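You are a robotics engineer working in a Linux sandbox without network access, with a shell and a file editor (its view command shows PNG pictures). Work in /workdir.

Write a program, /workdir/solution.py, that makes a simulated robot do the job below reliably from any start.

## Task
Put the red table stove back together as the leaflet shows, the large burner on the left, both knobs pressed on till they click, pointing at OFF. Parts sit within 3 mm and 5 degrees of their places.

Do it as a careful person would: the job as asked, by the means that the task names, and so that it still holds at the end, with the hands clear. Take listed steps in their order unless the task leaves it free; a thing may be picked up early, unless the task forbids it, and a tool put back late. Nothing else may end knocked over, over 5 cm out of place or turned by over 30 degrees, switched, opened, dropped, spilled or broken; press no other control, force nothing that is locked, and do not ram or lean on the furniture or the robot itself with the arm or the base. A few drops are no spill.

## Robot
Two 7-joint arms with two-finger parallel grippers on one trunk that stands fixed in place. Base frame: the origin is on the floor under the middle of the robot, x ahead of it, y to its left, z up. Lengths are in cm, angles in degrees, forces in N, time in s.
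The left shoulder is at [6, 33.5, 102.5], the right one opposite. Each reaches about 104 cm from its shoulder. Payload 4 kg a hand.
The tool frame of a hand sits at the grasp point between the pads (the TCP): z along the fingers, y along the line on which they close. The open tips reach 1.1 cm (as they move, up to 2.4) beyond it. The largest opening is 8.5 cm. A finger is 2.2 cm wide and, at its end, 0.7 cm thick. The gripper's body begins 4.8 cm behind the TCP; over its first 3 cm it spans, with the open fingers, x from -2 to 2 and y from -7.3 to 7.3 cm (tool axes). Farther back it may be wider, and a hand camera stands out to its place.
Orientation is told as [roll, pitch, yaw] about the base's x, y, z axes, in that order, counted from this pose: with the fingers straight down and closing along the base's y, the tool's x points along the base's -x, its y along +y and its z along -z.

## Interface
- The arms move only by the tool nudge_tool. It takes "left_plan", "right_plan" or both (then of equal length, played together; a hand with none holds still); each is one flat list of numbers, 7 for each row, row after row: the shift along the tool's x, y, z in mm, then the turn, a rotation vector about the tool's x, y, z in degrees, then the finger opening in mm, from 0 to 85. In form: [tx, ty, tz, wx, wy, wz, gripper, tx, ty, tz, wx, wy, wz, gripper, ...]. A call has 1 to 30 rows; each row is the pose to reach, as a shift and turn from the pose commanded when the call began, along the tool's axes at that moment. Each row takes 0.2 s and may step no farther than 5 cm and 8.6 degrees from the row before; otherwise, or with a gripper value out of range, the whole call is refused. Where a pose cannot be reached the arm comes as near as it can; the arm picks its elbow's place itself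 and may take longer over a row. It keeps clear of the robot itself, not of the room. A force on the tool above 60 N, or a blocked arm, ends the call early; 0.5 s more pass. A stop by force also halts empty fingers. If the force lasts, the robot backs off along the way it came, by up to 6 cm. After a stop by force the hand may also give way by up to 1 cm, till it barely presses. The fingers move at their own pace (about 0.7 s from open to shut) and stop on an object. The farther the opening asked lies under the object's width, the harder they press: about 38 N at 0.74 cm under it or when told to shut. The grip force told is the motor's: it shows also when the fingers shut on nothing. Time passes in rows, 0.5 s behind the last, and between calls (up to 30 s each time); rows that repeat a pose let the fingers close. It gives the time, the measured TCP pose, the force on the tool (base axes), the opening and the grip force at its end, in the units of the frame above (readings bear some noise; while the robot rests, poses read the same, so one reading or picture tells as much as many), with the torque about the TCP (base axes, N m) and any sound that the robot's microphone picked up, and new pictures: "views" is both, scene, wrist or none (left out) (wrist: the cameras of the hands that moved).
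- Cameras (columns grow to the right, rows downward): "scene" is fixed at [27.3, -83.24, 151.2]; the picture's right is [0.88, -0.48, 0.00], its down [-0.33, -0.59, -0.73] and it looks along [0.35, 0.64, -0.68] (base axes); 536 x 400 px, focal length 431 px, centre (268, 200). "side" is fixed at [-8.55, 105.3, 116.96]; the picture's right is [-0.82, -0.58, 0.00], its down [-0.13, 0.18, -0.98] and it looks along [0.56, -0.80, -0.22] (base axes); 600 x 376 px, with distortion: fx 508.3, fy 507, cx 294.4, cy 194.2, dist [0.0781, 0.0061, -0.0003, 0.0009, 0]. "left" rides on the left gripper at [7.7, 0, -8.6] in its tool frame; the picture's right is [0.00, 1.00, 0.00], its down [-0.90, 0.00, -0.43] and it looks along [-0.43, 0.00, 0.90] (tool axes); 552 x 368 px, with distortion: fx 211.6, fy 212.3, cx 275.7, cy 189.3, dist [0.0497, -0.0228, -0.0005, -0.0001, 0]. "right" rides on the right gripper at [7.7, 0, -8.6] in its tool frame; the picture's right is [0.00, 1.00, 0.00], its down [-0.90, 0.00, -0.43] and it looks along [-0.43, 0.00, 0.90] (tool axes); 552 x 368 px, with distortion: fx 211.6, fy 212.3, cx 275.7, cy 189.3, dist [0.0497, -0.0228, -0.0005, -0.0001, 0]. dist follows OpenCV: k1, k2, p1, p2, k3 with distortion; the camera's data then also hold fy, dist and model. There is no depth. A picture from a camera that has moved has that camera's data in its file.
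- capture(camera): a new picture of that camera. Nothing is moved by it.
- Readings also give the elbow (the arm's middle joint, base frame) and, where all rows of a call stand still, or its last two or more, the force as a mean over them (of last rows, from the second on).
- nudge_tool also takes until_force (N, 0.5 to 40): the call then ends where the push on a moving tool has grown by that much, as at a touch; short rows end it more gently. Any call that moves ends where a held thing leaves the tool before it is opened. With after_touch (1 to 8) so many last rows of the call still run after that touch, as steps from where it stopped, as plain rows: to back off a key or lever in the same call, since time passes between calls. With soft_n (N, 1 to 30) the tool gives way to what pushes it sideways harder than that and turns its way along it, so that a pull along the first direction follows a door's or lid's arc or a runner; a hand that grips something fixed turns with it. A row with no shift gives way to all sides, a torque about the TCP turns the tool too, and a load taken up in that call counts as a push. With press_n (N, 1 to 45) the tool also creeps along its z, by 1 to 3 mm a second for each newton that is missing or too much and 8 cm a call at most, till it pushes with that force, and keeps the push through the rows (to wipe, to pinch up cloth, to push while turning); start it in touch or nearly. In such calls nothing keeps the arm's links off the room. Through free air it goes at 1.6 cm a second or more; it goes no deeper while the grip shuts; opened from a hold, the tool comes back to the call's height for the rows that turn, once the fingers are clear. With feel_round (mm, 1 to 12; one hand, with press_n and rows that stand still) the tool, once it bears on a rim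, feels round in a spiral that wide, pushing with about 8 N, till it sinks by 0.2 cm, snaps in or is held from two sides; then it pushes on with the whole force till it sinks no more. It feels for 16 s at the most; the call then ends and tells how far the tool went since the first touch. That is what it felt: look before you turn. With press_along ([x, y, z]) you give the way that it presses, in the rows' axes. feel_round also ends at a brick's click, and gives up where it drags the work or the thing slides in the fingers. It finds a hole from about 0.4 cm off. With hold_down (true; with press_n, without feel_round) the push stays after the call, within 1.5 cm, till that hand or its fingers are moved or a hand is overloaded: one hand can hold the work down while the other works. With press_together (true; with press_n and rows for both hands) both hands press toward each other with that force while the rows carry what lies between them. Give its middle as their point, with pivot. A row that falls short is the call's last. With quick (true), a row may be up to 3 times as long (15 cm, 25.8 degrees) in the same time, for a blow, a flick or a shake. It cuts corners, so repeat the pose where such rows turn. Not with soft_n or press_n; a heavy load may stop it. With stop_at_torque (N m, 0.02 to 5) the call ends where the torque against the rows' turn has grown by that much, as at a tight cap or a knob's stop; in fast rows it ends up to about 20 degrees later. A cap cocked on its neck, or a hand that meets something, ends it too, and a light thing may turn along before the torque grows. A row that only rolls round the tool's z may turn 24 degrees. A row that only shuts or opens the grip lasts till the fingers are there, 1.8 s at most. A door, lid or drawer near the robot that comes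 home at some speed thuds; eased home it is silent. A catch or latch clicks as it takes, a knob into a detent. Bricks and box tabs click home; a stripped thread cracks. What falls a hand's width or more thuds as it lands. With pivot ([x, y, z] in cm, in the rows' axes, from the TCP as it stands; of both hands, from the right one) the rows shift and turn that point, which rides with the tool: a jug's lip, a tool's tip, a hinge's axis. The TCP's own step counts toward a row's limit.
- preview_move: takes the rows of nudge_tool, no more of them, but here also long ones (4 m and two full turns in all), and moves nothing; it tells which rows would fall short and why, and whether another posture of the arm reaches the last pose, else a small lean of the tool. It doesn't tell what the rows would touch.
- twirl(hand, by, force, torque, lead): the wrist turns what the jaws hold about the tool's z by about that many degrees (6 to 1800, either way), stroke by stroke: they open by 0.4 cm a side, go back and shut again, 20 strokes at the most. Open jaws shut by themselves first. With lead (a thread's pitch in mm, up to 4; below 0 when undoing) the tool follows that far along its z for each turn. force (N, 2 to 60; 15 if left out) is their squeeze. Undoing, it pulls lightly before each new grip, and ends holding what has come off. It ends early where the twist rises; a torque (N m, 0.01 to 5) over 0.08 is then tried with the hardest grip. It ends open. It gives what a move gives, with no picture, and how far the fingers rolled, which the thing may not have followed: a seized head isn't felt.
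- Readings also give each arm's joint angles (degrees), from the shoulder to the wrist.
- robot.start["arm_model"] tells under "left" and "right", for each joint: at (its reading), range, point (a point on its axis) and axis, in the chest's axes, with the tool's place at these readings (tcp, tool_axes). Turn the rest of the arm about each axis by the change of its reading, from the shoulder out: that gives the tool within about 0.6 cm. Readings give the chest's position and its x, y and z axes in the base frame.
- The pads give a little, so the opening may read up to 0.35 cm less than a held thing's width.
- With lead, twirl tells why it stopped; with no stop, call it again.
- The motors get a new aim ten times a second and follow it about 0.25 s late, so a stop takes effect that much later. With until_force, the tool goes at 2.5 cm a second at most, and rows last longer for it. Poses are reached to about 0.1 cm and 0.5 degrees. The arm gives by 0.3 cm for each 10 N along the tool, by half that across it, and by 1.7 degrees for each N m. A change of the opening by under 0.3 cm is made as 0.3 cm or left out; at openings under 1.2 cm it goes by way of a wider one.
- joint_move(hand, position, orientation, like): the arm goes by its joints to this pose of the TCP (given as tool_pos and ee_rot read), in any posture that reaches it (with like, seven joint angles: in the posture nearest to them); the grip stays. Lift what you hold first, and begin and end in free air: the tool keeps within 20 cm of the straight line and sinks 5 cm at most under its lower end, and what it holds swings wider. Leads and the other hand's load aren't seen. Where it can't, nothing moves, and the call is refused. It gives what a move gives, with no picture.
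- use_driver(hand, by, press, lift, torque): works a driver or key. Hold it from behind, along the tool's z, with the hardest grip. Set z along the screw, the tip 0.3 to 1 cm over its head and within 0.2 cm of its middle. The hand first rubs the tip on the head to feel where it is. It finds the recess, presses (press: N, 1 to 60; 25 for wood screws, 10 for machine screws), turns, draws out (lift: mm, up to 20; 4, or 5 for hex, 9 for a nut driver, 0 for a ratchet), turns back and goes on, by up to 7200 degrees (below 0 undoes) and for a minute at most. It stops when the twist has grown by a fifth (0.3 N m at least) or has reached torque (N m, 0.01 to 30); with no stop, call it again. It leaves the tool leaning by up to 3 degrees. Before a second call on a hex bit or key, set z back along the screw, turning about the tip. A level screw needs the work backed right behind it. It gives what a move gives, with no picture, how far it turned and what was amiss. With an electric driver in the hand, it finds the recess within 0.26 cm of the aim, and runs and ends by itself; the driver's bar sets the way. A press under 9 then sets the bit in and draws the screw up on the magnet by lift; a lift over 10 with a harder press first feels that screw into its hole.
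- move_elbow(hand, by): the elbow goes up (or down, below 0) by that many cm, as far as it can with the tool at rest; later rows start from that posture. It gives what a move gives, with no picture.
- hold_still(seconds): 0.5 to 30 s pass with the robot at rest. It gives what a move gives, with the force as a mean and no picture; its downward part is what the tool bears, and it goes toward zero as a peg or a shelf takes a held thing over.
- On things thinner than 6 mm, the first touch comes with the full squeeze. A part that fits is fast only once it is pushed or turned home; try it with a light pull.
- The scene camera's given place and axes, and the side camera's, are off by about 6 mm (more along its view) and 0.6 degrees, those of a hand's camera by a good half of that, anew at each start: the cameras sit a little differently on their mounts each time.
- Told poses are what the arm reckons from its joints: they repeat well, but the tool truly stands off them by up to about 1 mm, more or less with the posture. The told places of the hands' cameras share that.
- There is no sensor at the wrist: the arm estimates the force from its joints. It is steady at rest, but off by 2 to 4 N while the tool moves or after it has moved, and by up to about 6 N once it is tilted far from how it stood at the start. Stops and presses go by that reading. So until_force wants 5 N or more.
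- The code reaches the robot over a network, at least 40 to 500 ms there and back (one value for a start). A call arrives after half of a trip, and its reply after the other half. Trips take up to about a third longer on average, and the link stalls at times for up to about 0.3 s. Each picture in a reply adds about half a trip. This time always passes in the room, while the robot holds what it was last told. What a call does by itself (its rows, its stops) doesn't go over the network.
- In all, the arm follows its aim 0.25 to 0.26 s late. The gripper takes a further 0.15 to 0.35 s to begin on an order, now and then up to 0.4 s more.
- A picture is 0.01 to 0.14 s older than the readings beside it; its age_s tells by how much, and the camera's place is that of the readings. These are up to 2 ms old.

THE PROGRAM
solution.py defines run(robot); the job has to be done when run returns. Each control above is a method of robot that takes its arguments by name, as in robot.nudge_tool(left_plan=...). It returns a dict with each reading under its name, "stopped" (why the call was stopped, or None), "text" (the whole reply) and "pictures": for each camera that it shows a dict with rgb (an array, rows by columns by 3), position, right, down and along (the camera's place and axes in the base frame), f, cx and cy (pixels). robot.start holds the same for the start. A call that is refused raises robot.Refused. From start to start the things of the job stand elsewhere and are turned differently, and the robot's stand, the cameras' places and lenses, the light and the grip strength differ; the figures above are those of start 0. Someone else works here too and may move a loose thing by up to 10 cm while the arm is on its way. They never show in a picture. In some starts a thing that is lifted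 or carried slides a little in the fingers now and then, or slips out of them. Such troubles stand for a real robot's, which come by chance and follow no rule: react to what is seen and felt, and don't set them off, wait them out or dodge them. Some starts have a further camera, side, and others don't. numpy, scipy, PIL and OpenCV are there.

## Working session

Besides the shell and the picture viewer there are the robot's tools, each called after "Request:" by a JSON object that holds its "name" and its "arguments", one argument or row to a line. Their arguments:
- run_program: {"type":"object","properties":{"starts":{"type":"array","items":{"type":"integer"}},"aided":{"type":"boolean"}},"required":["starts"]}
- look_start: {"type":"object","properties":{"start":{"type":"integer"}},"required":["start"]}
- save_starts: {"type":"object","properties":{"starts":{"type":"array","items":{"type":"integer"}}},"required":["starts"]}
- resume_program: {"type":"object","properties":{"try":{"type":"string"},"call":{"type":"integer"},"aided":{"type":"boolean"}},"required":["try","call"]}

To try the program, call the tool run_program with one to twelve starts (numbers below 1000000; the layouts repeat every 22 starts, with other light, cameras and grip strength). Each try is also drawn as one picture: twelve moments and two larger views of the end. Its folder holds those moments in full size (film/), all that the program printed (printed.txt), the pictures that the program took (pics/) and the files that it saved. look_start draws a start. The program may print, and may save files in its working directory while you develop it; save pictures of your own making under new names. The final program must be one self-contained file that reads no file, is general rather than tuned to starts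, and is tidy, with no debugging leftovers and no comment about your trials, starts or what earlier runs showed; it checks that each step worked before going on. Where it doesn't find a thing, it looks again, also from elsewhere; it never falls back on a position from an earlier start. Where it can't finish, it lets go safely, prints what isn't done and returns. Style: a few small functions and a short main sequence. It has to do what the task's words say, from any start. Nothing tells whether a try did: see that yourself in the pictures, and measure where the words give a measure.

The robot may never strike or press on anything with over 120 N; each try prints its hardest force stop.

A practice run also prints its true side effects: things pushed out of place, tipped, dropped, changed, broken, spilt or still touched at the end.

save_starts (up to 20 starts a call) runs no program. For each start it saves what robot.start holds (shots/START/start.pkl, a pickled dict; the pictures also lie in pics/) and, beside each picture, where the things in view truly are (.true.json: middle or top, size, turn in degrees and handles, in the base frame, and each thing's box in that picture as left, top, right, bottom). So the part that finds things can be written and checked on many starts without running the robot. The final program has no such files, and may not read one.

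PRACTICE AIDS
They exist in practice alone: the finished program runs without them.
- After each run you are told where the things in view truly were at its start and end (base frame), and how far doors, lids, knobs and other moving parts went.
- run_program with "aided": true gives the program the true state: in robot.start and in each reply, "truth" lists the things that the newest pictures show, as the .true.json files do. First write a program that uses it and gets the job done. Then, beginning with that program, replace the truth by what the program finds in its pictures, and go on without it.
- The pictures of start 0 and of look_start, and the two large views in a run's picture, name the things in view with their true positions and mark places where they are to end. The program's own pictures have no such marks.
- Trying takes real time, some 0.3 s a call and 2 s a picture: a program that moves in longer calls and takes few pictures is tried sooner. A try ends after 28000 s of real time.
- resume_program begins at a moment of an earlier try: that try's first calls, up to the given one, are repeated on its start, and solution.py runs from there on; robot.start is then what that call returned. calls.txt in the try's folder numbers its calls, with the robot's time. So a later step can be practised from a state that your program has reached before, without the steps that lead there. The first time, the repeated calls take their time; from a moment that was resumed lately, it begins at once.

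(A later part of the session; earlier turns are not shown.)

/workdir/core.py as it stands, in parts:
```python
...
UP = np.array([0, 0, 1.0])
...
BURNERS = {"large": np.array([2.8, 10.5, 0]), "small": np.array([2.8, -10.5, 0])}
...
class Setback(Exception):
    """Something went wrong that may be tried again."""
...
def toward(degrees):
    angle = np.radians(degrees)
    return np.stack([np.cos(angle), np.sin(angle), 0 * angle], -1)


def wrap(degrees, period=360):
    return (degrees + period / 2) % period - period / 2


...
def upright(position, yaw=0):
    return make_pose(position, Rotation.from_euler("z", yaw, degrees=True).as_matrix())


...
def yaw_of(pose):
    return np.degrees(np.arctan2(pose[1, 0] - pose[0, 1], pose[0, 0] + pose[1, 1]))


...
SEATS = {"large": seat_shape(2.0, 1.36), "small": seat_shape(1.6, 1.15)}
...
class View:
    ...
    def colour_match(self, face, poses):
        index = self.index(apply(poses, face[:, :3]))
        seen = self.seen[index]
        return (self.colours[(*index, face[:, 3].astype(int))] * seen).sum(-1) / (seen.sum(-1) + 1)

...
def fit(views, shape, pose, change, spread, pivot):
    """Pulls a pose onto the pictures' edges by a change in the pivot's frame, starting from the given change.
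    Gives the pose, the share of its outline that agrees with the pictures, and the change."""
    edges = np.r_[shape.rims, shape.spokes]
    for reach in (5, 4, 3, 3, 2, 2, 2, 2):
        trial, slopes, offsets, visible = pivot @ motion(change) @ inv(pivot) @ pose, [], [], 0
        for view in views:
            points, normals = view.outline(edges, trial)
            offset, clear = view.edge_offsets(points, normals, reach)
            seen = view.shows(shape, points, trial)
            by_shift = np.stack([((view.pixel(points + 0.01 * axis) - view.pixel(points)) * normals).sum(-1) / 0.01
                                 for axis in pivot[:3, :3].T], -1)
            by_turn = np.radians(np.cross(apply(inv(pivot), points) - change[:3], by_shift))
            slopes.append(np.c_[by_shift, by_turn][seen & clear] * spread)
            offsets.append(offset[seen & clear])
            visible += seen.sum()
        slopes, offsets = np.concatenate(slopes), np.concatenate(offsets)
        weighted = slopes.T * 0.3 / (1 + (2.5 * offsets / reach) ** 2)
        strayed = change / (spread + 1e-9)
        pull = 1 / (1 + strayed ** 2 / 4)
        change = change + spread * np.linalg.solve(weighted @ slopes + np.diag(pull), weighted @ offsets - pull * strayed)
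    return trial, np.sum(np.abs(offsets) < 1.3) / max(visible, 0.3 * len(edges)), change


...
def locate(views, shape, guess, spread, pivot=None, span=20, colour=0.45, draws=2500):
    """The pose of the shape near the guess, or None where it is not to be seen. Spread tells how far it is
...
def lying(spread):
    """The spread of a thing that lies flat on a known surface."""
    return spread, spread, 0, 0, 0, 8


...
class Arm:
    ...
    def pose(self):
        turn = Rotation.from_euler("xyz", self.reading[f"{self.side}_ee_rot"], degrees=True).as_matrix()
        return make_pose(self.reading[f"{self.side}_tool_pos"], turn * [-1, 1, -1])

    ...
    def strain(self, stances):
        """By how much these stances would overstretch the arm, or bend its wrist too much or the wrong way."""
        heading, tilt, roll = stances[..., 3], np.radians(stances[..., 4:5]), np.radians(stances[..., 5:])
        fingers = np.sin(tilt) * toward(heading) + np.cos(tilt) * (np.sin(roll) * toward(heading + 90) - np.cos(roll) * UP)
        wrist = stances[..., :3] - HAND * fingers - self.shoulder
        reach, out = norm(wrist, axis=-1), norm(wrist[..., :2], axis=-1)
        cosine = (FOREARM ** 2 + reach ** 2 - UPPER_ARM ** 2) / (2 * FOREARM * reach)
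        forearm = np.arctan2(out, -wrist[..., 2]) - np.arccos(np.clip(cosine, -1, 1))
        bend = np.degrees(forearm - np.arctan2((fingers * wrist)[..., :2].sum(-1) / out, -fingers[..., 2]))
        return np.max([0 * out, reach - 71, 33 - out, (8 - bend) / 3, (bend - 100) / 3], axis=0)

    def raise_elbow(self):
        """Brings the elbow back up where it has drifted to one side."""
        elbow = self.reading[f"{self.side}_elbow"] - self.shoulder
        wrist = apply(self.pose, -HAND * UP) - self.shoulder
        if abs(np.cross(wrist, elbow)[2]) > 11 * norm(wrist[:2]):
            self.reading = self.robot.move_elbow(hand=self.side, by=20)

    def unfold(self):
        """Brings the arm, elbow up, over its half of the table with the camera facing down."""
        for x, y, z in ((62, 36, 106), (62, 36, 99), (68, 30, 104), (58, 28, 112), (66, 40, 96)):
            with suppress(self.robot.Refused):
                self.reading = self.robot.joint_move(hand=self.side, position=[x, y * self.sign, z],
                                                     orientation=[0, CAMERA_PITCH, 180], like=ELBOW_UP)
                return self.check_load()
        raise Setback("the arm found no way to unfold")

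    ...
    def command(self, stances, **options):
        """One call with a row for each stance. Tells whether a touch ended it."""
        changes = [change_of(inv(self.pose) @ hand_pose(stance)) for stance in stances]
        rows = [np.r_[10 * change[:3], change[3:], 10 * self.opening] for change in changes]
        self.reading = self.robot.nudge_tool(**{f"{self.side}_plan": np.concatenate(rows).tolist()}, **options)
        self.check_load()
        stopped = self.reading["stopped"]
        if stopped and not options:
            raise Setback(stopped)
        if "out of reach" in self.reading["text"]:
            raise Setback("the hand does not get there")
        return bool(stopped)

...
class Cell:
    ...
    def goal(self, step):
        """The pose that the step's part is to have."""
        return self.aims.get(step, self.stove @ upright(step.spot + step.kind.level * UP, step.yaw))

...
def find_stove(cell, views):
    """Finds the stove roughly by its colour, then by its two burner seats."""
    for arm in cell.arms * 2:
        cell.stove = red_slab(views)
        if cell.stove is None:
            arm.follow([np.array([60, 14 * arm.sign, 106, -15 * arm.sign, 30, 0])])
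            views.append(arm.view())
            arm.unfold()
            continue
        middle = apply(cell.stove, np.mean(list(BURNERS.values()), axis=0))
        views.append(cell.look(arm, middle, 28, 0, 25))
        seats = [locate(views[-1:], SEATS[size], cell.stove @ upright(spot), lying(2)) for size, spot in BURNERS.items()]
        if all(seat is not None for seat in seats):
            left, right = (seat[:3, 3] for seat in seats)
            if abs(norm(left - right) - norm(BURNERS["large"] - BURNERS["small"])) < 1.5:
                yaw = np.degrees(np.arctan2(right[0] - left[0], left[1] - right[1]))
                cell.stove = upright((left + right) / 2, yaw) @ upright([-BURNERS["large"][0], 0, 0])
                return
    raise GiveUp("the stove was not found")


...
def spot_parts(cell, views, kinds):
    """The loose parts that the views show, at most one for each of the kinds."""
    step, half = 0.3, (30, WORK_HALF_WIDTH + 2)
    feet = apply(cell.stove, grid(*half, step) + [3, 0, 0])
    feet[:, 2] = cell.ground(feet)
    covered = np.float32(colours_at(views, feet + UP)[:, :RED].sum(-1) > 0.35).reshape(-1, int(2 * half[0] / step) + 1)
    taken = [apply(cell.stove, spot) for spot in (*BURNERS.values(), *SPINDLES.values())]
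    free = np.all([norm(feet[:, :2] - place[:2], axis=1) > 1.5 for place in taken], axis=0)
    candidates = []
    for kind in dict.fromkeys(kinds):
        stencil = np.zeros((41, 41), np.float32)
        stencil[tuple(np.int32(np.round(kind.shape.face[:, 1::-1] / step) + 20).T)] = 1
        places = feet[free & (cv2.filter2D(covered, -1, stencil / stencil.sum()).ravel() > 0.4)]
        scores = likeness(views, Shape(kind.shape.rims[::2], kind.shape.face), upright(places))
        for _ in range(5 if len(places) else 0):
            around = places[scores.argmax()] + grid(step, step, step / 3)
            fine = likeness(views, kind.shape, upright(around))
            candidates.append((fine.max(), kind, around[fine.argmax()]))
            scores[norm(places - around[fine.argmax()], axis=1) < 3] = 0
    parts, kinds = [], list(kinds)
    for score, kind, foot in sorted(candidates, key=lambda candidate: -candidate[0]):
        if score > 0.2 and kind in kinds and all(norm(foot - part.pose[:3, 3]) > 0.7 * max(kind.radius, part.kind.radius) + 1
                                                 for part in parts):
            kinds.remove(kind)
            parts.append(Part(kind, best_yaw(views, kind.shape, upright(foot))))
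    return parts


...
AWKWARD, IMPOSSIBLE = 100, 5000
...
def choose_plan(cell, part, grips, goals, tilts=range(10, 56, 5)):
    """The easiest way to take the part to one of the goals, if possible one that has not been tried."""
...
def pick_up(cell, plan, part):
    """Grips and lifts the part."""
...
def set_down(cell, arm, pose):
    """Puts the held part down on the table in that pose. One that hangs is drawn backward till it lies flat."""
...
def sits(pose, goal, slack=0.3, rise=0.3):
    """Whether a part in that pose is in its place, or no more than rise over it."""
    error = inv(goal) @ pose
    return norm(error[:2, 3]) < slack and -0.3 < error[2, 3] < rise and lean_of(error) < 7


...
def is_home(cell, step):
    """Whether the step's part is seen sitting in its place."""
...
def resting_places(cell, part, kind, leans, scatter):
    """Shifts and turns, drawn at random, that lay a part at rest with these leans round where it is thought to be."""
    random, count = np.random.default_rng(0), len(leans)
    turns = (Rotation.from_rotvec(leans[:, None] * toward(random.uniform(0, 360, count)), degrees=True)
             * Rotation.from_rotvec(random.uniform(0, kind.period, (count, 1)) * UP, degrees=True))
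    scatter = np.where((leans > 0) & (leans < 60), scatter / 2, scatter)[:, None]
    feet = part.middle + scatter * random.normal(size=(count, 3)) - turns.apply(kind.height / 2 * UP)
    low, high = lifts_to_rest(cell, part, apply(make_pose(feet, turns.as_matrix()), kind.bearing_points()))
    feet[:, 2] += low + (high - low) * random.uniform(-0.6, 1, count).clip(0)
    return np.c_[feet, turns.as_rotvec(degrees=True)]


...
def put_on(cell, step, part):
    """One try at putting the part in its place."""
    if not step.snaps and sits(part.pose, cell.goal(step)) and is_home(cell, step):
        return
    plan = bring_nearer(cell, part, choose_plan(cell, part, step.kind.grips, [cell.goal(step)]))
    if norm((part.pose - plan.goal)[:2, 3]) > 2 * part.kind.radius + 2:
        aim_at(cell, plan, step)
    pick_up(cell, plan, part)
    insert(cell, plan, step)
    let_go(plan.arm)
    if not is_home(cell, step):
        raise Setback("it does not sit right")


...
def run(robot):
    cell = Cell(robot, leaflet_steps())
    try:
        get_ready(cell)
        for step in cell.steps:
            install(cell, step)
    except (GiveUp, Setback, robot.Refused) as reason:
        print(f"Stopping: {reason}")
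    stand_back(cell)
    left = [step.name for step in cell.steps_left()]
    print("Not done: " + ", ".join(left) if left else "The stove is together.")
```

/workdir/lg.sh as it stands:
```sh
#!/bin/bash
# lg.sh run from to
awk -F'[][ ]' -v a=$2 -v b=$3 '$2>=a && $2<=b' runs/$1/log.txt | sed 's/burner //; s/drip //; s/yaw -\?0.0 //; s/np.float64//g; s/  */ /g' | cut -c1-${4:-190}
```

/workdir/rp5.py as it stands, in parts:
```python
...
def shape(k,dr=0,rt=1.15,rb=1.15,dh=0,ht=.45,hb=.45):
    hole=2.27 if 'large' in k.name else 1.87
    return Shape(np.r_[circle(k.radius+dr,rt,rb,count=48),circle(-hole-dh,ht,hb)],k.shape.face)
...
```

```bash
cd /workdir && ./lg.sh 029_start2001 350 500 200 | head -150
```

```text
[358 640s] search 22s knob D err [0.06 0.19 0.06] yaw -7.2 lean 128.7/128 [68.36 20.49 75.26]
[358 640s] >>> left knob: it has fallen over; setting it right
[358 640s] PLAN knob cost 109 left tilt 141 h -139->-139 roll 0 2.1s
[364 675s] text {'until_force': 7} ['stopped in row 10 (left hand): the force on the tool changed by as much as was asked; the comma']
[364 675s] follow set_down {'until_force': 7} off [ 0.12 -0.51 1.32 0.02 0.07 0.04] F [0.1, -2.5, -2.9] w 3.39
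[379 706s] search 23s knob D err [0.05 0.18 0.11] yaw 178.2 lean 124.3/128 [56.45 14.98 75.31]
[379 706s] >>> left knob: it has fallen over; setting it right
[379 706s] PLAN knob cost 91 left tilt 125 h -77->-77 roll 0 2.1s
[385 738s] text {'until_force': 7} ['stopped in row 11 (left hand): the force on the tool changed by as much as was asked; the comma']
[385 738s] follow set_down {'until_force': 7} off [-0.1 -0.66 1.18 -0.2 -0.13 -0.17] F [0.8, -1.5, -2.9] w 3.36
[400 770s] search 21s knob D err [-0.03 0.2 0.11] yaw -13.1 lean 127.7/128 [56.27 8.6 75.31]
[400 770s] >>> left knob: it has fallen over; setting it right
[400 770s] PLAN knob cost 90 left tilt 125 h -60->-60 roll 0 1.9s
[406 798s] text {'until_force': 7} ['stopped in row 11 (left hand): the force on the tool changed by as much as was asked; the comma']
[406 798s] follow set_down {'until_force': 7} off [-0. -0.58 1.28 -0.07 0.26 0.2 ] F [0.2, -1.7, -2.1] w 3.39
[421 828s] search 21s knob D err [-0.03 0.08 0.05] yaw 35.9 lean 128.1/128 [56.47 8.78 75.25]
[421 828s] >>> left knob: it has fallen over; setting it right
[421 828s] PLAN knob cost 88 left tilt 125 h -48->-48 roll 0 2.1s
[427 856s] text {'until_force': 7} ['stopped in row 10 (left hand): the force on the tool changed by as much as was asked; the comma']
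[427 856s] follow set_down {'until_force': 7} off [ 0.06 -0.52 1.41 0.08 0. -0.05] F [1.0, -0.8, -0.9] w 3.36
[442 892s] search 28s knob D err [-0. 0.1 0.2] yaw -15.3 lean 123.0/128 [56.6 9. 75.4]
[442 892s] >>> left knob: it has fallen over; setting it right
[442 892s] PLAN knob cost 102 right tilt 133 h -67->-67 roll 0 2.5s
[449 930s] text {'until_force': 7} ['stopped in row 11 (right hand): the force on the tool changed by as much as was asked; the comm']
[449 930s] follow set_down {'until_force': 7} off [ 0.36 -0.28 1.32 -0.15 -0.06 0. ] F [1.1, 4.9, -1.6] w 3.39
[464 967s] search 30s knob D err [-0.06 0.12 0.04] yaw 175.4 lean 129.4/128 [58.74 4.82 75.24]
[464 967s] >>> left knob: it has fallen over; setting it right
[464 967s] PLAN knob cost 102 right tilt 149 h -39->-39 roll 0 2.4s
[472 1008s] text {'until_force': 7} ['stopped in row 9 (right hand): the force on the tool changed by as much as was asked; the comma']
[472 1008s] follow set_down {'until_force': 7} off [ 0.39 -0.15 1.7 0.01 0.3 0.13] F [-1.1, 3.3, -1.5] w 3.39
[487 1044s] search 25s knob D err [-0.01 0.15 0.12] yaw -172.1 lean 125.9/128 [58.69 2.85 75.32]
[487 1044s] >>> left knob: it has fallen over; setting it right
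[487 1044s] PLAN knob cost 82 left tilt 125 h -15->-15 roll 0 2.2s
[494 1076s] text {'until_force': 7} ['stopped in row 9 (left hand): the force on the tool changed by as much as was asked; the comman']
[494 1076s] follow set_down {'until_force': 7} off [ 0.6 0.4 1.23 0.17 -0.39 -0.41] F [-0.3, 1.0, -0.5] w 3.36
[497 1083s] >>> GAVE UP the left knob could not be put on
```

```bash
cd /workdir && cat q1.py && python3 q1.py 029_start2001 379 390; python3 q1.py 029_start2001 400 410; grep -h -A8 "setting it right" runs/029_start200[2-4]/log.txt | grep -E "knob|set_down" | cut -c1-170 | head -80
```

```text
import pickle,sys,numpy as np
from core import *
np.set_printoptions(precision=1,suppress=True,linewidth=200)
L=pickle.load(open('runs/%s/log.pkl'%sys.argv[1],'rb'))
class R: start=None
for i in range(int(sys.argv[2]),int(sys.argv[3])+1):
    name,kw,r=L['calls'][i-1]; prev=[c[2] for c in L['calls'][:i-1] if 'right_ee_rot' in c[2]][-1]
    for side in('left','right'):
        if side+'_plan' in kw:
            a=Arm(R,side); a.reading=prev; p0=a.pose
            rows=np.array(kw[side+'_plan']).reshape(-1,7)
            st=np.array([stance_of(p0@motion(np.r_[x[:3]/10,x[3:6]])) for x in rows])
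            a.reading=r
            print(i,side,len(rows),'from',stance_of(p0),'to',st[-1],'got',a.stance,'J',np.array(r[side+'_joint angles']),'E',r[side+'_elbow'])
            if 'out of reach' in r['text']:
                print([l for l in r['text'].split('\n') if 'reach' in l]); print(np.c_[st,a.strain(st)])
380 left 16 from [ 50.1  11.3  84.5 -20.3  19.9   0.1] to [ 55.6  15.7  79.8 -99.3  -0.2  11.8] got [ 55.6  15.7  79.7 -99.1   0.2  11.6] J [ 11.5  41.  -13.4 101.6  23.1  28.6  58.9] E [33.0, 28.09, 134.29]
381 left 8 from [ 55.6  15.7  79.7 -99.1   0.2  11.6] to [ 56.1  15.6  77.3 -99.3  -0.2  11.8] got [ 56.1  15.6  77.3 -99.7  -0.3  12. ] J [ 13.1  43.7 -11.3 101.6  24.7  25.5  57.6] E [34.39, 27.0, 133.01]
382 left 3 from [ 56.1  15.6  77.3 -99.7  -0.3  12. ] to [ 56.1  15.6  77.3 -99.7  -0.3  12. ] got [ 56.1  15.6  77.4 -99.7  -0.3  12. ] J [ 13.1  43.7 -11.3 101.5  24.7  25.5  57.6] E [34.39, 27.0, 133.01]
383 left 6 from [ 56.1  15.6  77.4 -99.7  -0.3  12. ] to [ 56.1  15.6  78.6 -99.7  -0.3  12. ] got [ 56.2  15.6  78.5 -99.7  -0.3  12. ] J [ 12.5  42.5 -12.2 101.2  24.3  27.2  58.2] E [33.81, 27.4, 133.6]
384 left 21 from [ 56.2  15.6  78.5 -99.7  -0.3  12. ] to [ 55.3  12.5  77.7 -80.   70.9   0.2] got [ 55.3  12.5  77.7 -79.7  70.7  -0.1] J [-48.7  95.2 -66.2 100.2   7.3  23.6 101.6] E [33.01, 65.11, 99.2]
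385 left 14 from [ 55.3  12.5  77.7 -79.7  70.7  -0.1] to [ 55.3  14.1  75.  -80.   70.9   0.2] got [ 55.2  13.5  76.2 -80.2  70.8   0. ] J [-49.6  97.  -65.6  98.4   8.4  25.9 103. ] E [32.4, 65.41, 97.91]
386 left 3 from [ 55.2  13.5  76.2 -80.2  70.8   0. ] to [ 55.2  13.5  76.2 -80.2  70.8   0. ] got [ 55.3  13.5  76.2 -80.1  70.8   0.5] J [-49.6  97.1 -65.7  98.5   8.6  25.7 103.3] E [32.4, 65.41, 97.91]
387 left 6 from [ 55.3  13.5  76.2 -80.1  70.8   0.5] to [ 55.3  13.5  78.7 -80.1  70.8   0.5] got [ 55.4  13.5  78.7 -80.2  70.9   0.5] J [-49.8  94.4 -66.9 100.    7.6  25.5 101.5] E [32.39, 65.68, 99.81]
388 left 19 from [ 55.4  13.5  78.7 -80.2  70.9   0.5] to [ 56.   40.9 104.   10.   20.    0. ] got [ 56.   41.  103.9  10.2  19.8  -0.4] J [ 0.1 14.2 12.  95.  -4.6 51.3  3.1] E [16.5, 33.49, 143.2]
389 left 11 from [ 56.   41.  103.9  10.2  19.8  -0.4] to [ 53.7  19.   84.5 -23.4  20.    0. ] got [ 53.6  19.   84.4 -23.5  19.9   0. ] J [ 11.7  29.8  -3.5 114.5  -4.7  16.1  13.3] E [26.61, 29.31, 138.99]
401 left 11 from [ 53.9   5.1  84.5 -26.2  19.9   0.3] to [ 55.8   9.   79.9 -67.2  -2.7   3.5] got [ 55.8   9.   79.9 -67.3  -2.5   3.4] J [26.2 47.6 -3.1 82.2  8.6 50.3 33.5] E [34.09, 19.8, 130.91]
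402 left 9 from [ 55.8   9.   79.9 -67.3  -2.5   3.4] to [ 56.    9.   77.4 -67.2  -2.7   3.5] got [ 56.    9.   77.4 -67.4  -3.    3.6] J [26.7 50.2 -2.6 82.5  9.1 47.8 32.8] E [35.11, 19.0, 129.49]
403 left 3 from [ 56.    9.   77.4 -67.4  -3.    3.6] to [ 56.    9.   77.4 -67.4  -3.    3.6] got [ 56.    9.   77.4 -67.4  -3.    3.6] J [26.6 50.1 -2.6 82.5  9.1 47.8 32.8] E [35.11, 19.0, 129.49]
404 left 6 from [ 56.    9.   77.4 -67.4  -3.    3.6] to [ 56.    9.   78.6 -67.4  -3.    3.6] got [ 56.    9.   78.5 -67.3  -3.    3.6] J [26.5 49.1 -2.8 82.2  9.  49.2 32.9] E [34.71, 19.31, 130.09]
405 left 18 from [ 56.    9.   78.5 -67.3  -3.    3.6] to [ 55.5  12.5  78.1 -80.   58.7   0.1] got [ 55.6  12.4  78.1 -79.9  59.1  -0.1] J [-42.9  82.2 -61.8 102.6   8.8  19.6  90.7] E [35.9, 62.01, 108.68]
406 left 15 from [ 55.6  12.4  78.1 -79.9  59.1  -0.1] to [ 55.4  13.9  75.2 -80.   58.7   0.1] got [ 55.4  13.3  76.4 -80.1  59.    0.3] J [-43.8  84.2 -61.  102.   10.1  20.1  92.1] E [35.61, 62.6, 107.29]
407 left 3 from [ 55.4  13.3  76.4 -80.1  59.    0.3] to [ 55.4  13.3  76.4 -80.1  59.    0.3] got [ 55.4  13.3  76.4 -80.1  59.    0.3] J [-43.8  84.2 -61.  102.1  10.1  20.1  92.1] E [35.61, 62.6, 107.29]
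408 left 6 from [ 55.4  13.3  76.4 -80.1  59.    0.3] to [ 55.3  13.3  78.9 -80.1  59.    0.3] got [ 55.4  13.2  78.9 -80.1  58.5   0.3] J [-43.8  80.7 -62.  103.3   9.   20.4  90. ] E [35.3, 62.3, 109.78]
409 left 18 from [ 55.4  13.2  78.9 -80.1  58.5   0.3] to [ 56.   40.9 104.   10.   20.   -0. ] got [ 56.   41.1 103.9  10.3  20.   -0.1] J [-12.   14.4  -3.7  94.7   1.8  51.   -2.6] E [16.09, 35.7, 143.31]
410 left 11 from [ 56.   41.1 103.9  10.3  20.   -0.1] to [ 49.9  18.8  84.5 -23.5  20.   -0. ] got [ 49.8  18.8  84.5 -23.9  19.8   0. ] J [  8.4  27.1 -10.  120.8   9.2  13.   -1.4] E [25.0, 30.8, 140.0]
[389 706s] >>> left knob: it has fallen over; setting it right
[389 706s] PLAN knob cost 162 left tilt -91 h -56->-56 roll 0 2.2s
[399 749s]   follow set_down {'until_force': 7} off [-0.71 -0.53  1.17  0.22 -0.47 -0.07] F [0.7, -1.2, 4.9] w 3.36
[408 762s]   search 7s knob D err [0.03 0.06 0.05] yaw 0.3 lean 0.0/0 [54.63 16.26 75.25]
[408 762s] PLAN knob cost 5012 right tilt 15 h 115->-0 roll 0 0.2s
[408 762s] PLAN knob cost 13 left tilt 15 h 25->-90 roll 0 1.4s
[469 892s] >>> right knob: it has fallen over; setting it right
[469 892s] PLAN knob cost 151 right tilt 133 h 8->8 roll 0 2.2s
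[476 930s]   follow set_down {'until_force': 7} off [0.24 0.52 1.35 0.03 0.01 0.02] F [-0.5, 1.1, 3.6] w 3.36
[491 966s]   search 30s knob D err [-0.04 -0.06  0.04] yaw 1.8 lean 129.2/128 [ 56.16 -32.86  75.24]
[491 966s] >>> right knob: it has fallen over; setting it right
[491 966s] PLAN knob cost 92 right tilt 93 h 100->100 roll 0 3.2s
[498 1006s]   follow set_down {'until_force': 7} off [ 0.35  0.65  0.59  0.01 -0.52 -0.14] F [-1.4, 0.2, 1.6] w 3.4
[507 1020s]   search 7s knob D err [-0.1  -0.04  0.05] yaw 0.3 lean 0.0/0 [ 55.8  -30.14  75.25]
[507 1020s] PLAN knob cost 6 right tilt 15 h -31->-0 roll 0 0.3s
[511 1032s]   fit measure_part knob v166 sc 0.69 sh 0.98 col 0.9 mv [ 0.02 -0.    0.  ] err [-0.09 -0.04  0.05] yaw 0.0 lean 0.0/0 
[516 1040s]   fit in_hand knob v167 sc 0.47 sh 0.97 col 0.8 mv [-0.01  0.01  0.  ] err [-0.09  0.01  0.02] yaw -0.0 lean 0.2/1 
[355 630s] >>> left knob: it has fallen over; setting it right
[355 630s] PLAN knob cost 110 left tilt 133 h 65->65 roll 0 2.2s
[361 663s]   follow set_down {'until_force': 7} off [ 0.21  0.56  1.35 -0.04  0.25  0.1 ] F [0.6, -0.8, 3.1] w 3.36
[376 693s]   search 22s knob D err [-0.06 -0.04  0.1 ] yaw -9.7 lean 128.1/128 [57.64 31.06 75.3 ]
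[376 693s] >>> left knob: it has fallen over; setting it right
[376 693s] PLAN knob cost 76 left tilt 109 h 30->30 roll 0 2.3s
[384 728s]   follow set_down {'until_force': 7} off [ 0.32  0.59  0.78  0.09 -0.01  0.02] F [0.6, -0.9, 2.4] w 3.4
[393 741s]   search 7s knob D err [-0.06  0.07  0.07] yaw 0.7 lean 0.0/0 [55.44 32.87 75.27]
[393 741s] PLAN knob cost 5020 left tilt 15 h 147->0 roll 0 0.2s
[393 741s] PLAN knob cost 16 left tilt 15 h 102->-45 roll 0 1.4s
[396 755s]   fit measure_part knob v137 sc 0.69 sh 1.00 col 0.9 mv [ 0.01 -0.05  0.  ] err [-0.05  0.02  0.07] yaw 0.5 lean 0.0/0 
[415 944s] >>> left knob: it has fallen over; setting it right
[415 944s] PLAN knob cost 101 left tilt -115 h 37->37 roll 0 2.3s
[421 979s]   follow set_down {'until_force': 7} off [-0.53 -0.4   1.58  0.1   0.   -0.09] F [0.0, -1.7, 0.7] w 3.39
[436 1020s]   search 31s knob D err [0.05 0.15 0.06] yaw 5.8 lean 129.4/128 [52.25 14.25 75.26]
[436 1020s] >>> left knob: it has fallen over; setting it right
[436 1020s] PLAN knob cost 90 left tilt 109 h -131->-131 roll 0 2.3s
[443 1062s]   follow set_down {'until_force': 7} off [ 0.11 -0.67  0.82  0.21  0.3   0.05] F [1.6, -2.7, 0.4] w 3.36
[452 1080s]   search 8s knob D err [-0.04  0.15  0.06] yaw 0.3 lean 0.0/0 [55.06 13.35 75.26]
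[452 1080s] PLAN knob cost 5021 left tilt 15 h -169->0 roll 0 0.2s
[452 1080s] PLAN knob cost 21 right tilt 15 h -19->150 roll 0 1.9s
[455 1098s]   fit measure_part knob v157 sc 0.71 sh 0.98 col 0.9 mv [ 0.01 -0.2   0.  ] err [-0.03 -0.05  0.06] yaw 0.7 lean 0.0/0 
[462 1112s]   fit in_hand knob v158 sc 0.33 sh 0.91 col 0.9 mv [-0.06 -0.11 -0.12] err [-0.04 -0.06 -0.07] yaw 1.7 lean 0.3/0 
```

```bash
cd /workdir && cat q3.py | head -60
```

```text
import sys,numpy as np,solution as S
from solution import *
S.note=lambda *a:None; print=S._print
class R: start=None
rng=np.random.default_rng(1)
cell=S._load(R,'/workdir/runs/'+sys.argv[1])
kind={'knob':KNOB,'cup':CUPS['large']}[sys.argv[2]]
part=[p for p in cell.loose if p.kind is kind][0]
class Done(Exception): pass
def sd(cell,arm,pose):
    st=stance_of(pose@inv(arm.load.pose)); path=cell.route(arm,st)
    print('   down',st,'lean %.0f'%lean_of(pose),'strain end %.1f path %.1f'%(arm.strain(st),arm.strain(raised(path,2)).max()))
S.set_down=sd
for i in range(int(sys.argv[3])):
    lean=rng.choice([90,128]) if kind is KNOB else rng.choice([68,90])
    gap=rng.uniform(3,9)
    loc=np.array([-11.5-gap,rng.uniform(-20,20),0]) if rng.random()<.5 else np.array([rng.uniform(-11,5),rng.choice([-1,1])*(20.5+gap),0])
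    Rm=(Rotation.from_rotvec(lean*toward(rng.uniform(0,360)),degrees=True)*Rotation.from_euler('z',rng.uniform(0,360),degrees=True)).as_matrix()
    pose=make_pose(apply(cell.stove,loc),Rm); pose[2,3]+=74-apply(pose,kind.bearing_points())[:,2].min(); part.pose=pose
    if cell.surface(part.middle[None],kind.radius,but=part)[0]>74.5: continue
    plan=choose_plan(cell,part,kind.turning_grips or kind.grips,[pose],range(-115,150,8))
    g=plan.grip.stance(pose,plan.pick_heading,plan.tilt); arm=plan.arm
    print(lean,loc,'cost %.0f'%plan.cost,arm.side,plan.tilt,g)
    hp=hand_pose(g); arm.reading=dict(arm.reading); arm.reading[arm.side+'_tool_pos']=hp[:3,3]; arm.reading[arm.side+'_ee_rot']=Rotation.from_matrix(hp[:3,:3]*[-1,1,-1]).as_euler('xyz',degrees=True); arm.reading[arm.side+'_gripper_width']=plan.grip.width
    arm.take(part,plan.grip); put_aside(cell,arm); arm.load=None
```

```bash
cd /workdir && awk 'length>120{print FILENAME":"FNR": "length}' core.py; python3 -m pyflakes core.py 2>&1 | head; grep -h ">>>" runs/023*/log.txt runs/024*/log.txt runs/028_start5*/log.txt | sed 's/^\[[^]]*\] >>> //' | sed 's/^[a-z ]*: //' | sort | uniq -c | sort -rn; cat mk.sh
```

```text
core.py:537: 122
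core.py:634: 123
core.py:899: 121
core.py:968: 125
core.py:1313: 121
core.py:1336: 122
core.py:1340: 122
core.py:1433: 121
core.py:1437: 123
python3.13: No module named pyflakes
     34 it has fallen over; setting it right
     18 The stove is together.
     13 the fingers met something; looking again
     12 the hand does not get there; looking again
     10 it was not found; looking again
     10 it is not where it was; looking again
      9 test drop; looking again
      5 it slipped out of the fingers; looking again
      3 the fingers did not get it; looking again
      3 it did not go in; looking again
      2 GAVE UP the right knob could not be put on
      1 it does not sit right; looking again
      1 Stopping: the large pan support could not be put on
      1 Not done: large pan support, small pan support, left bezel, right bezel, left knob, right knob
      1 Not done: large drip ring, small drip ring, large burner cup, small burner cup, large burner crown, small burner crown, large burner cap, small burner cap, large pan support, small pan support, right knob
      1 Not done: large drip ring, small drip ring, large burner cup, small burner cup, large burner crown, small burner crown, large burner cap, small burner cap, large pan support, small pan support, left knob, right knob
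      1 Not done: large burner cup, small burner cup, large burner crown, small burner crown, large burner cap, small burner cap, left bezel, right bezel, left knob, right knob
      1 Not done: large burner cup, small burner cup, large burner crown, small burner crown, large burner cap, small burner cap, large pan support, small pan support, left bezel, right bezel, left knob, right knob
      1 GAVE UP the left knob could not be put on
#!/bin/bash
# mk.sh [drop 0/1/2] [seed] [skip list] [resume state: 021_start5/state_12.pkl]
cd /workdir; (cat core.py; sed "s/__DROP__/${1:-0}/g; s/__CAP__/${CAP:-620}/g; s/__SEED__/${2:-0}/g; s/__SKIP__/${3:-[]}/g; s#__RESUME__#'$4'#g" dev.py) > solution.py; python3 -c "import solution"
```

```bash
cd /workdir && ./lg.sh 029_start2004 480 560 200 | head -40; echo; ./lg.sh 029_start3002 380 400 200 | head -30; echo; ./lg.sh 029_start3007 505 560 200 | head -30
```

```text
[483 1164s] fit in_hand knob v164 sc 0.48 sh 0.97 col 0.7 mv [-0.08 0.04 -0.01] err [0.02 0.24 0.04] yaw -0.5 lean 0.1/0 
[486 1174s] fit in_hand knob v165 sc 0.17 sh 0.92 col 0.8 mv [-0.01 -0.06 0. ] err [0. 0.11 0.02] yaw 0.3 lean 0.2/0 
[488 1176s] fit in_hand knob v166 sc 0.18 sh 0.95 col 0.8 mv [ 0.01 -0.06 -0. ] err [-0.02 0.03 0. ] yaw 0.3 lean 0.2/0 
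[489 1180s] text {'until_force': 7} ['stopped in row 8 (left hand): the force on the tool changed by as much as was asked; the comman']
[489 1180s] follow insert {'until_force': 7} off [ 0.01 0. 0.27 0.16 0.15 -0.43] F [-0.3, -0.9, 0.6] w 1.2
[490 1180s] fit in_hand knob v167 sc 0.21 sh 0.97 col 0.7 mv [-0.05 -0.06 0.01] err [-0.08 0.04 0.05] yaw 0.3 lean 0.3/0 
[491 1185s] text {'press_n': 32} ['heard: snap']
[493 1190s] follow let_go {} off [ 0.03 -0.02 -2.59 -0.01 -0.8 0.29] F [0.7, 1.1, 0.1] w 2.55
[498 1200s] fit is_home knob v168 sc 0.50 sh 0.98 col 0.7 mv [ 0.05 -0.16 0. ] err [ 0. -0.09 -0.04] yaw -0.3 lean 0.0/0 
[498 1200s] PLAN knob cost 3 right tilt 15 h -21->-21 roll 0 0.6s
[500 1207s] fit measure_part knob v170 sc 0.67 sh 0.98 col 0.9 mv [ 0.01 -0. 0. ] err [ 0.02 -0.14 0.06] yaw -0.7 lean 0.0/0 
[505 1217s] fit in_hand knob v171 sc 0.38 sh 0.98 col 0.9 mv [-0.08 -0.05 -0.03] err [-0.09 -0.11 -0.04] yaw -0.7 lean 0.4/0 
[506 1220s] text {} ['stopped in row 9 (right hand): the held thing left the tool; the commanded pose is now the meas']
[506 1220s] >>> right knob: it slipped out of the fingers; looking again
[517 1238s] search 6s knob D err [-0.02 -0.1 0.06] yaw 0.4 lean 0.0/0 [ 65.98 -50.1 75.26]
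[517 1238s] PLAN knob cost 5 right tilt 15 h 18->18 roll 0 0.7s
[519 1247s] fit measure_part knob v175 sc 0.70 sh 0.98 col 0.9 mv [-0.01 -0.03 0. ] err [-0.03 -0.13 0.06] yaw 0.4 lean 0.0/0 
[524 1257s] fit in_hand knob v176 sc 0.50 sh 0.94 col 0.9 mv [ 0.05 -0.13 -0.07] err [ 0.04 -0.19 -0.02] yaw -0.6 lean 0.7/0 
[526 1264s] DROP knob [ 64.97 -31.97 81.35]
[526 1264s] >>> right knob: test drop; looking again
[543 1302s] search 23s knob DOUBT err [-0.34 2.83 7.4 ] yaw 168.4 lean 0.3/180 [ 64.96 -31.97 82.6 ]

[380 826s] glide left [ 55.9 38.1 103. ] [-48. 27. -45. 88. -0. 60. -10.] [17.8, 47.1, 140.3]
[381 828s] glide left [ 55.9 30.3 102. ] [-51. 36. -51. 90. -15. 59. -11.] [20.52, 52.21, 136.99]
[382 830s] text {'hand': 'left', 'by': 20} ['ELBOW']
[383 832s] glide left [ 55.9 22.4 101.1] [-38. 37. -29. 97. -50. 63. 8.] [25.51, 49.21, 136.11]
[384 834s] glide left [ 55.9 14.6 100.2] [-39. 52. -38. 106. -69. 59. 21.] [31.2, 54.23, 128.6]
[385 836s] text {'hand': 'left', 'by': 20} ['ELBOW']
[391 851s] text {} ['stopped in row 3 (left hand): the held thing left the tool; the commanded pose is now the measu']
[392 852s] text {} ['heard: thud', 'stopped in row 1 (left hand): the held thing left the tool; the commanded pose is now the measu']
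[392 852s] >>> small cap: stopped in row 1 (left hand): the held thing left the tool; the commanded pose is now the measured one; looking again
[393 859s] text {} ['heard: thud, thud']

[510 1245s] survey 1.7s ((19.0), (-18.0), (23.5)) 4 [('bezel', [64.6, 17.3, 81.5], 'err [-0.35 0.34 5.91] lean 1.2/56')]
[517 1257s] search 13s bezel DOUBT err [-0.35 0.34 5.91] lean 1.2/56 [64.55 17.34 81.91]
[517 1257s] >>> left bezel: it was not found; looking again
[523 1278s] search 12s bezel DOUBT err [-0.35 0.34 5.91] lean 1.2/56 [64.55 17.34 81.91]
[540 1320s] survey 1.8s ((19.0), (-18.0), (23.5)) 4 [('bezel', [64.6, 17.3, 81.5], 'err [-0.35 0.34 5.91] lean 1.2/56')]
[547 1332s] search 13s bezel DOUBT err [-0.35 0.34 5.91] lean 1.2/56 [64.55 17.34 81.91]
[547 1332s] >>> left bezel: it was not found; looking again
[553 1353s] search 11s bezel DOUBT err [-0.35 0.34 5.91] lean 1.2/56 [64.55 17.34 81.91]
```

```bash
cd /workdir && python3 - <<'EOF'
s=open('core.py').read()
def rep(a,b):
    global s
    assert s.count(a)==1,(s.count(a),a)
    s=s.replace(a,b)
rep("""        change = change + spread * np.linalg.solve(weighted @ slopes + np.diag(pull), weighted @ offsets - pull * strayed)
""","""        step = np.linalg.solve(weighted @ slopes + np.diag(pull), weighted @ offsets - pull * strayed)
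        change = change + spread * step
""")
rep("""        fingers = np.sin(tilt) * toward(heading) + np.cos(tilt) * (np.sin(roll) * toward(heading + 90) - np.cos(roll) * UP)
""","""        downward = np.sin(roll) * toward(heading + 90) - np.cos(roll) * UP
        fingers = np.sin(tilt) * toward(heading) + np.cos(tilt) * downward
""")
rep("""        seats = [locate(views[-1:], SEATS[size], cell.stove @ upright(spot), lying(2)) for size, spot in BURNERS.items()]
""","""        seats = [locate(views[-1:], SEATS[size], cell.stove @ upright(spot), lying(2))
                 for size, spot in BURNERS.items()]
""")
rep("""        if score > 0.2 and kind in kinds and all(norm(foot - part.pose[:3, 3]) > 0.7 * max(kind.radius, part.kind.radius) + 1
                                                 for part in parts):
""","""        apart = all(norm(foot - part.pose[:3, 3]) > 0.7 * max(kind.radius, part.kind.radius) + 1 for part in parts)
        if score > 0.2 and kind in kinds and apart:
""")
rep('''    """Shifts and turns, drawn at random, that lay a part at rest with these leans round where it is thought to be."""
''','''    """Shifts and turns, drawn at random, that lay a part at rest with these leans near where it should be."""
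''') if False else None
open('core.py','w').write(s)
EOF
awk 'length>120{print FNR": "$0}' core.py
```

```text
1316:         if pose is not None and sits(pose, goal, 0.4) and abs(wrap(yaw_of(pose) - yaw_of(goal), step.kind.period)) < 4.5:
1339:     """A few poses near these places, not sunk in the ground, where the shape fits the edges and its colour stands out."""
1343:         contrast = np.mean([view.colour_match(shape.face, poses) - view.colour_match(halo, middles) for view in views], 0)
1436:     detour = spots and plan.cost > AWKWARD and choose_plan(cell, part, part.kind.turning_grips or part.kind.grips, spots)
1440:     set_down(cell, detour.arm, upright(detour.goal[:3, 3], yaw_of(part.pose) + detour.place_heading - detour.pick_heading))
```

```bash
cd /workdir && python3 - <<'EOF'
s=open('core.py').read()
def rep(a,b):
    global s
    assert s.count(a)==1,(s.count(a),a)
    s=s.replace(a,b)
rep("""        if pose is not None and sits(pose, goal, 0.4) and abs(wrap(yaw_of(pose) - yaw_of(goal), step.kind.period)) < 4.5:
""","""        if pose is not None and sits(pose, goal, 0.4) and abs(wrap(yaw_of(inv(goal) @ pose), step.kind.period)) < 4.5:
""")
rep('''    """A few poses near these places, not sunk in the ground, where the shape fits the edges and its colour stands out."""
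''','''    """A few poses near these places, above ground, where the shape fits the edges and its colour stands out."""
''')
rep("""        contrast = np.mean([view.colour_match(shape.face, poses) - view.colour_match(halo, middles) for view in views], 0)
""","""        contrast = np.mean([view.colour_match(shape.face, poses) - view.colour_match(halo, middles)
                            for view in views], axis=0)
""")
rep("""    detour = spots and plan.cost > AWKWARD and choose_plan(cell, part, part.kind.turning_grips or part.kind.grips, spots)
    if not detour or detour.cost > plan.cost - 60:
        return plan
    pick_up(cell, detour, part)
    set_down(cell, detour.arm, upright(detour.goal[:3, 3], yaw_of(part.pose) + detour.place_heading - detour.pick_heading))
""","""    if not spots or plan.cost <= AWKWARD:
        return plan
    detour = choose_plan(cell, part, part.kind.turning_grips or part.kind.grips, spots)
    if detour.cost > plan.cost - 60:
        return plan
    pick_up(cell, detour, part)
    swing = detour.place_heading - detour.pick_heading
    set_down(cell, detour.arm, upright(detour.goal[:3, 3], yaw_of(part.pose) + swing))
""")
rep("""        self.reading = self.robot.nudge_tool(**{f"{self.side}_plan": np.concatenate(rows).tolist()}, **options)
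""","""        try:
            self.reading = self.robot.nudge_tool(**{f"{self.side}_plan": np.concatenate(rows).tolist()}, **options)
        except self.robot.Refused as refusal:
            raise Setback(f"the move was refused ({refusal})") from refusal
""")
rep("""            self.reading = self.robot.move_elbow(hand=self.side, by=20)
""","""            with suppress(self.robot.Refused):
                self.reading = self.robot.move_elbow(hand=self.side, by=20)
""")
rep("""    except (GiveUp, Setback, robot.Refused) as reason:""","""    except (GiveUp, Setback) as reason:""")
rep("""    if not step.snaps and sits(part.pose, cell.goal(step)) and is_home(cell, step):""","""    if not step.snaps and sits(part.pose, cell.goal(step), 0.15) and is_home(cell, step):""")
open('core.py','w').write(s)
EOF
awk 'length>120{print FNR": "$0}' core.py; python3 -c "import core"; cp core.py core_v030.py; cp core.py solution.py; grep -n "open(\|import \|print(" solution.py
```

```text
7:from contextlib import suppress
8:from dataclasses import dataclass, field
9:from functools import cache
10:from itertools import product
12:import cv2
13:import numpy as np
14:from numpy.linalg import inv, norm
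15:from scipy.optimize import least_squares
16:from scipy.spatial.transform import Rotation
1473:                print(f"{step.name}: it has fallen over; setting it right")
1481:            print(f"{step.name}: {setback}; looking again")
1517:        print(f"Stopping: {reason}")
1520:    print("Not done: " + ", ".join(left) if left else "The stove is together.")
```

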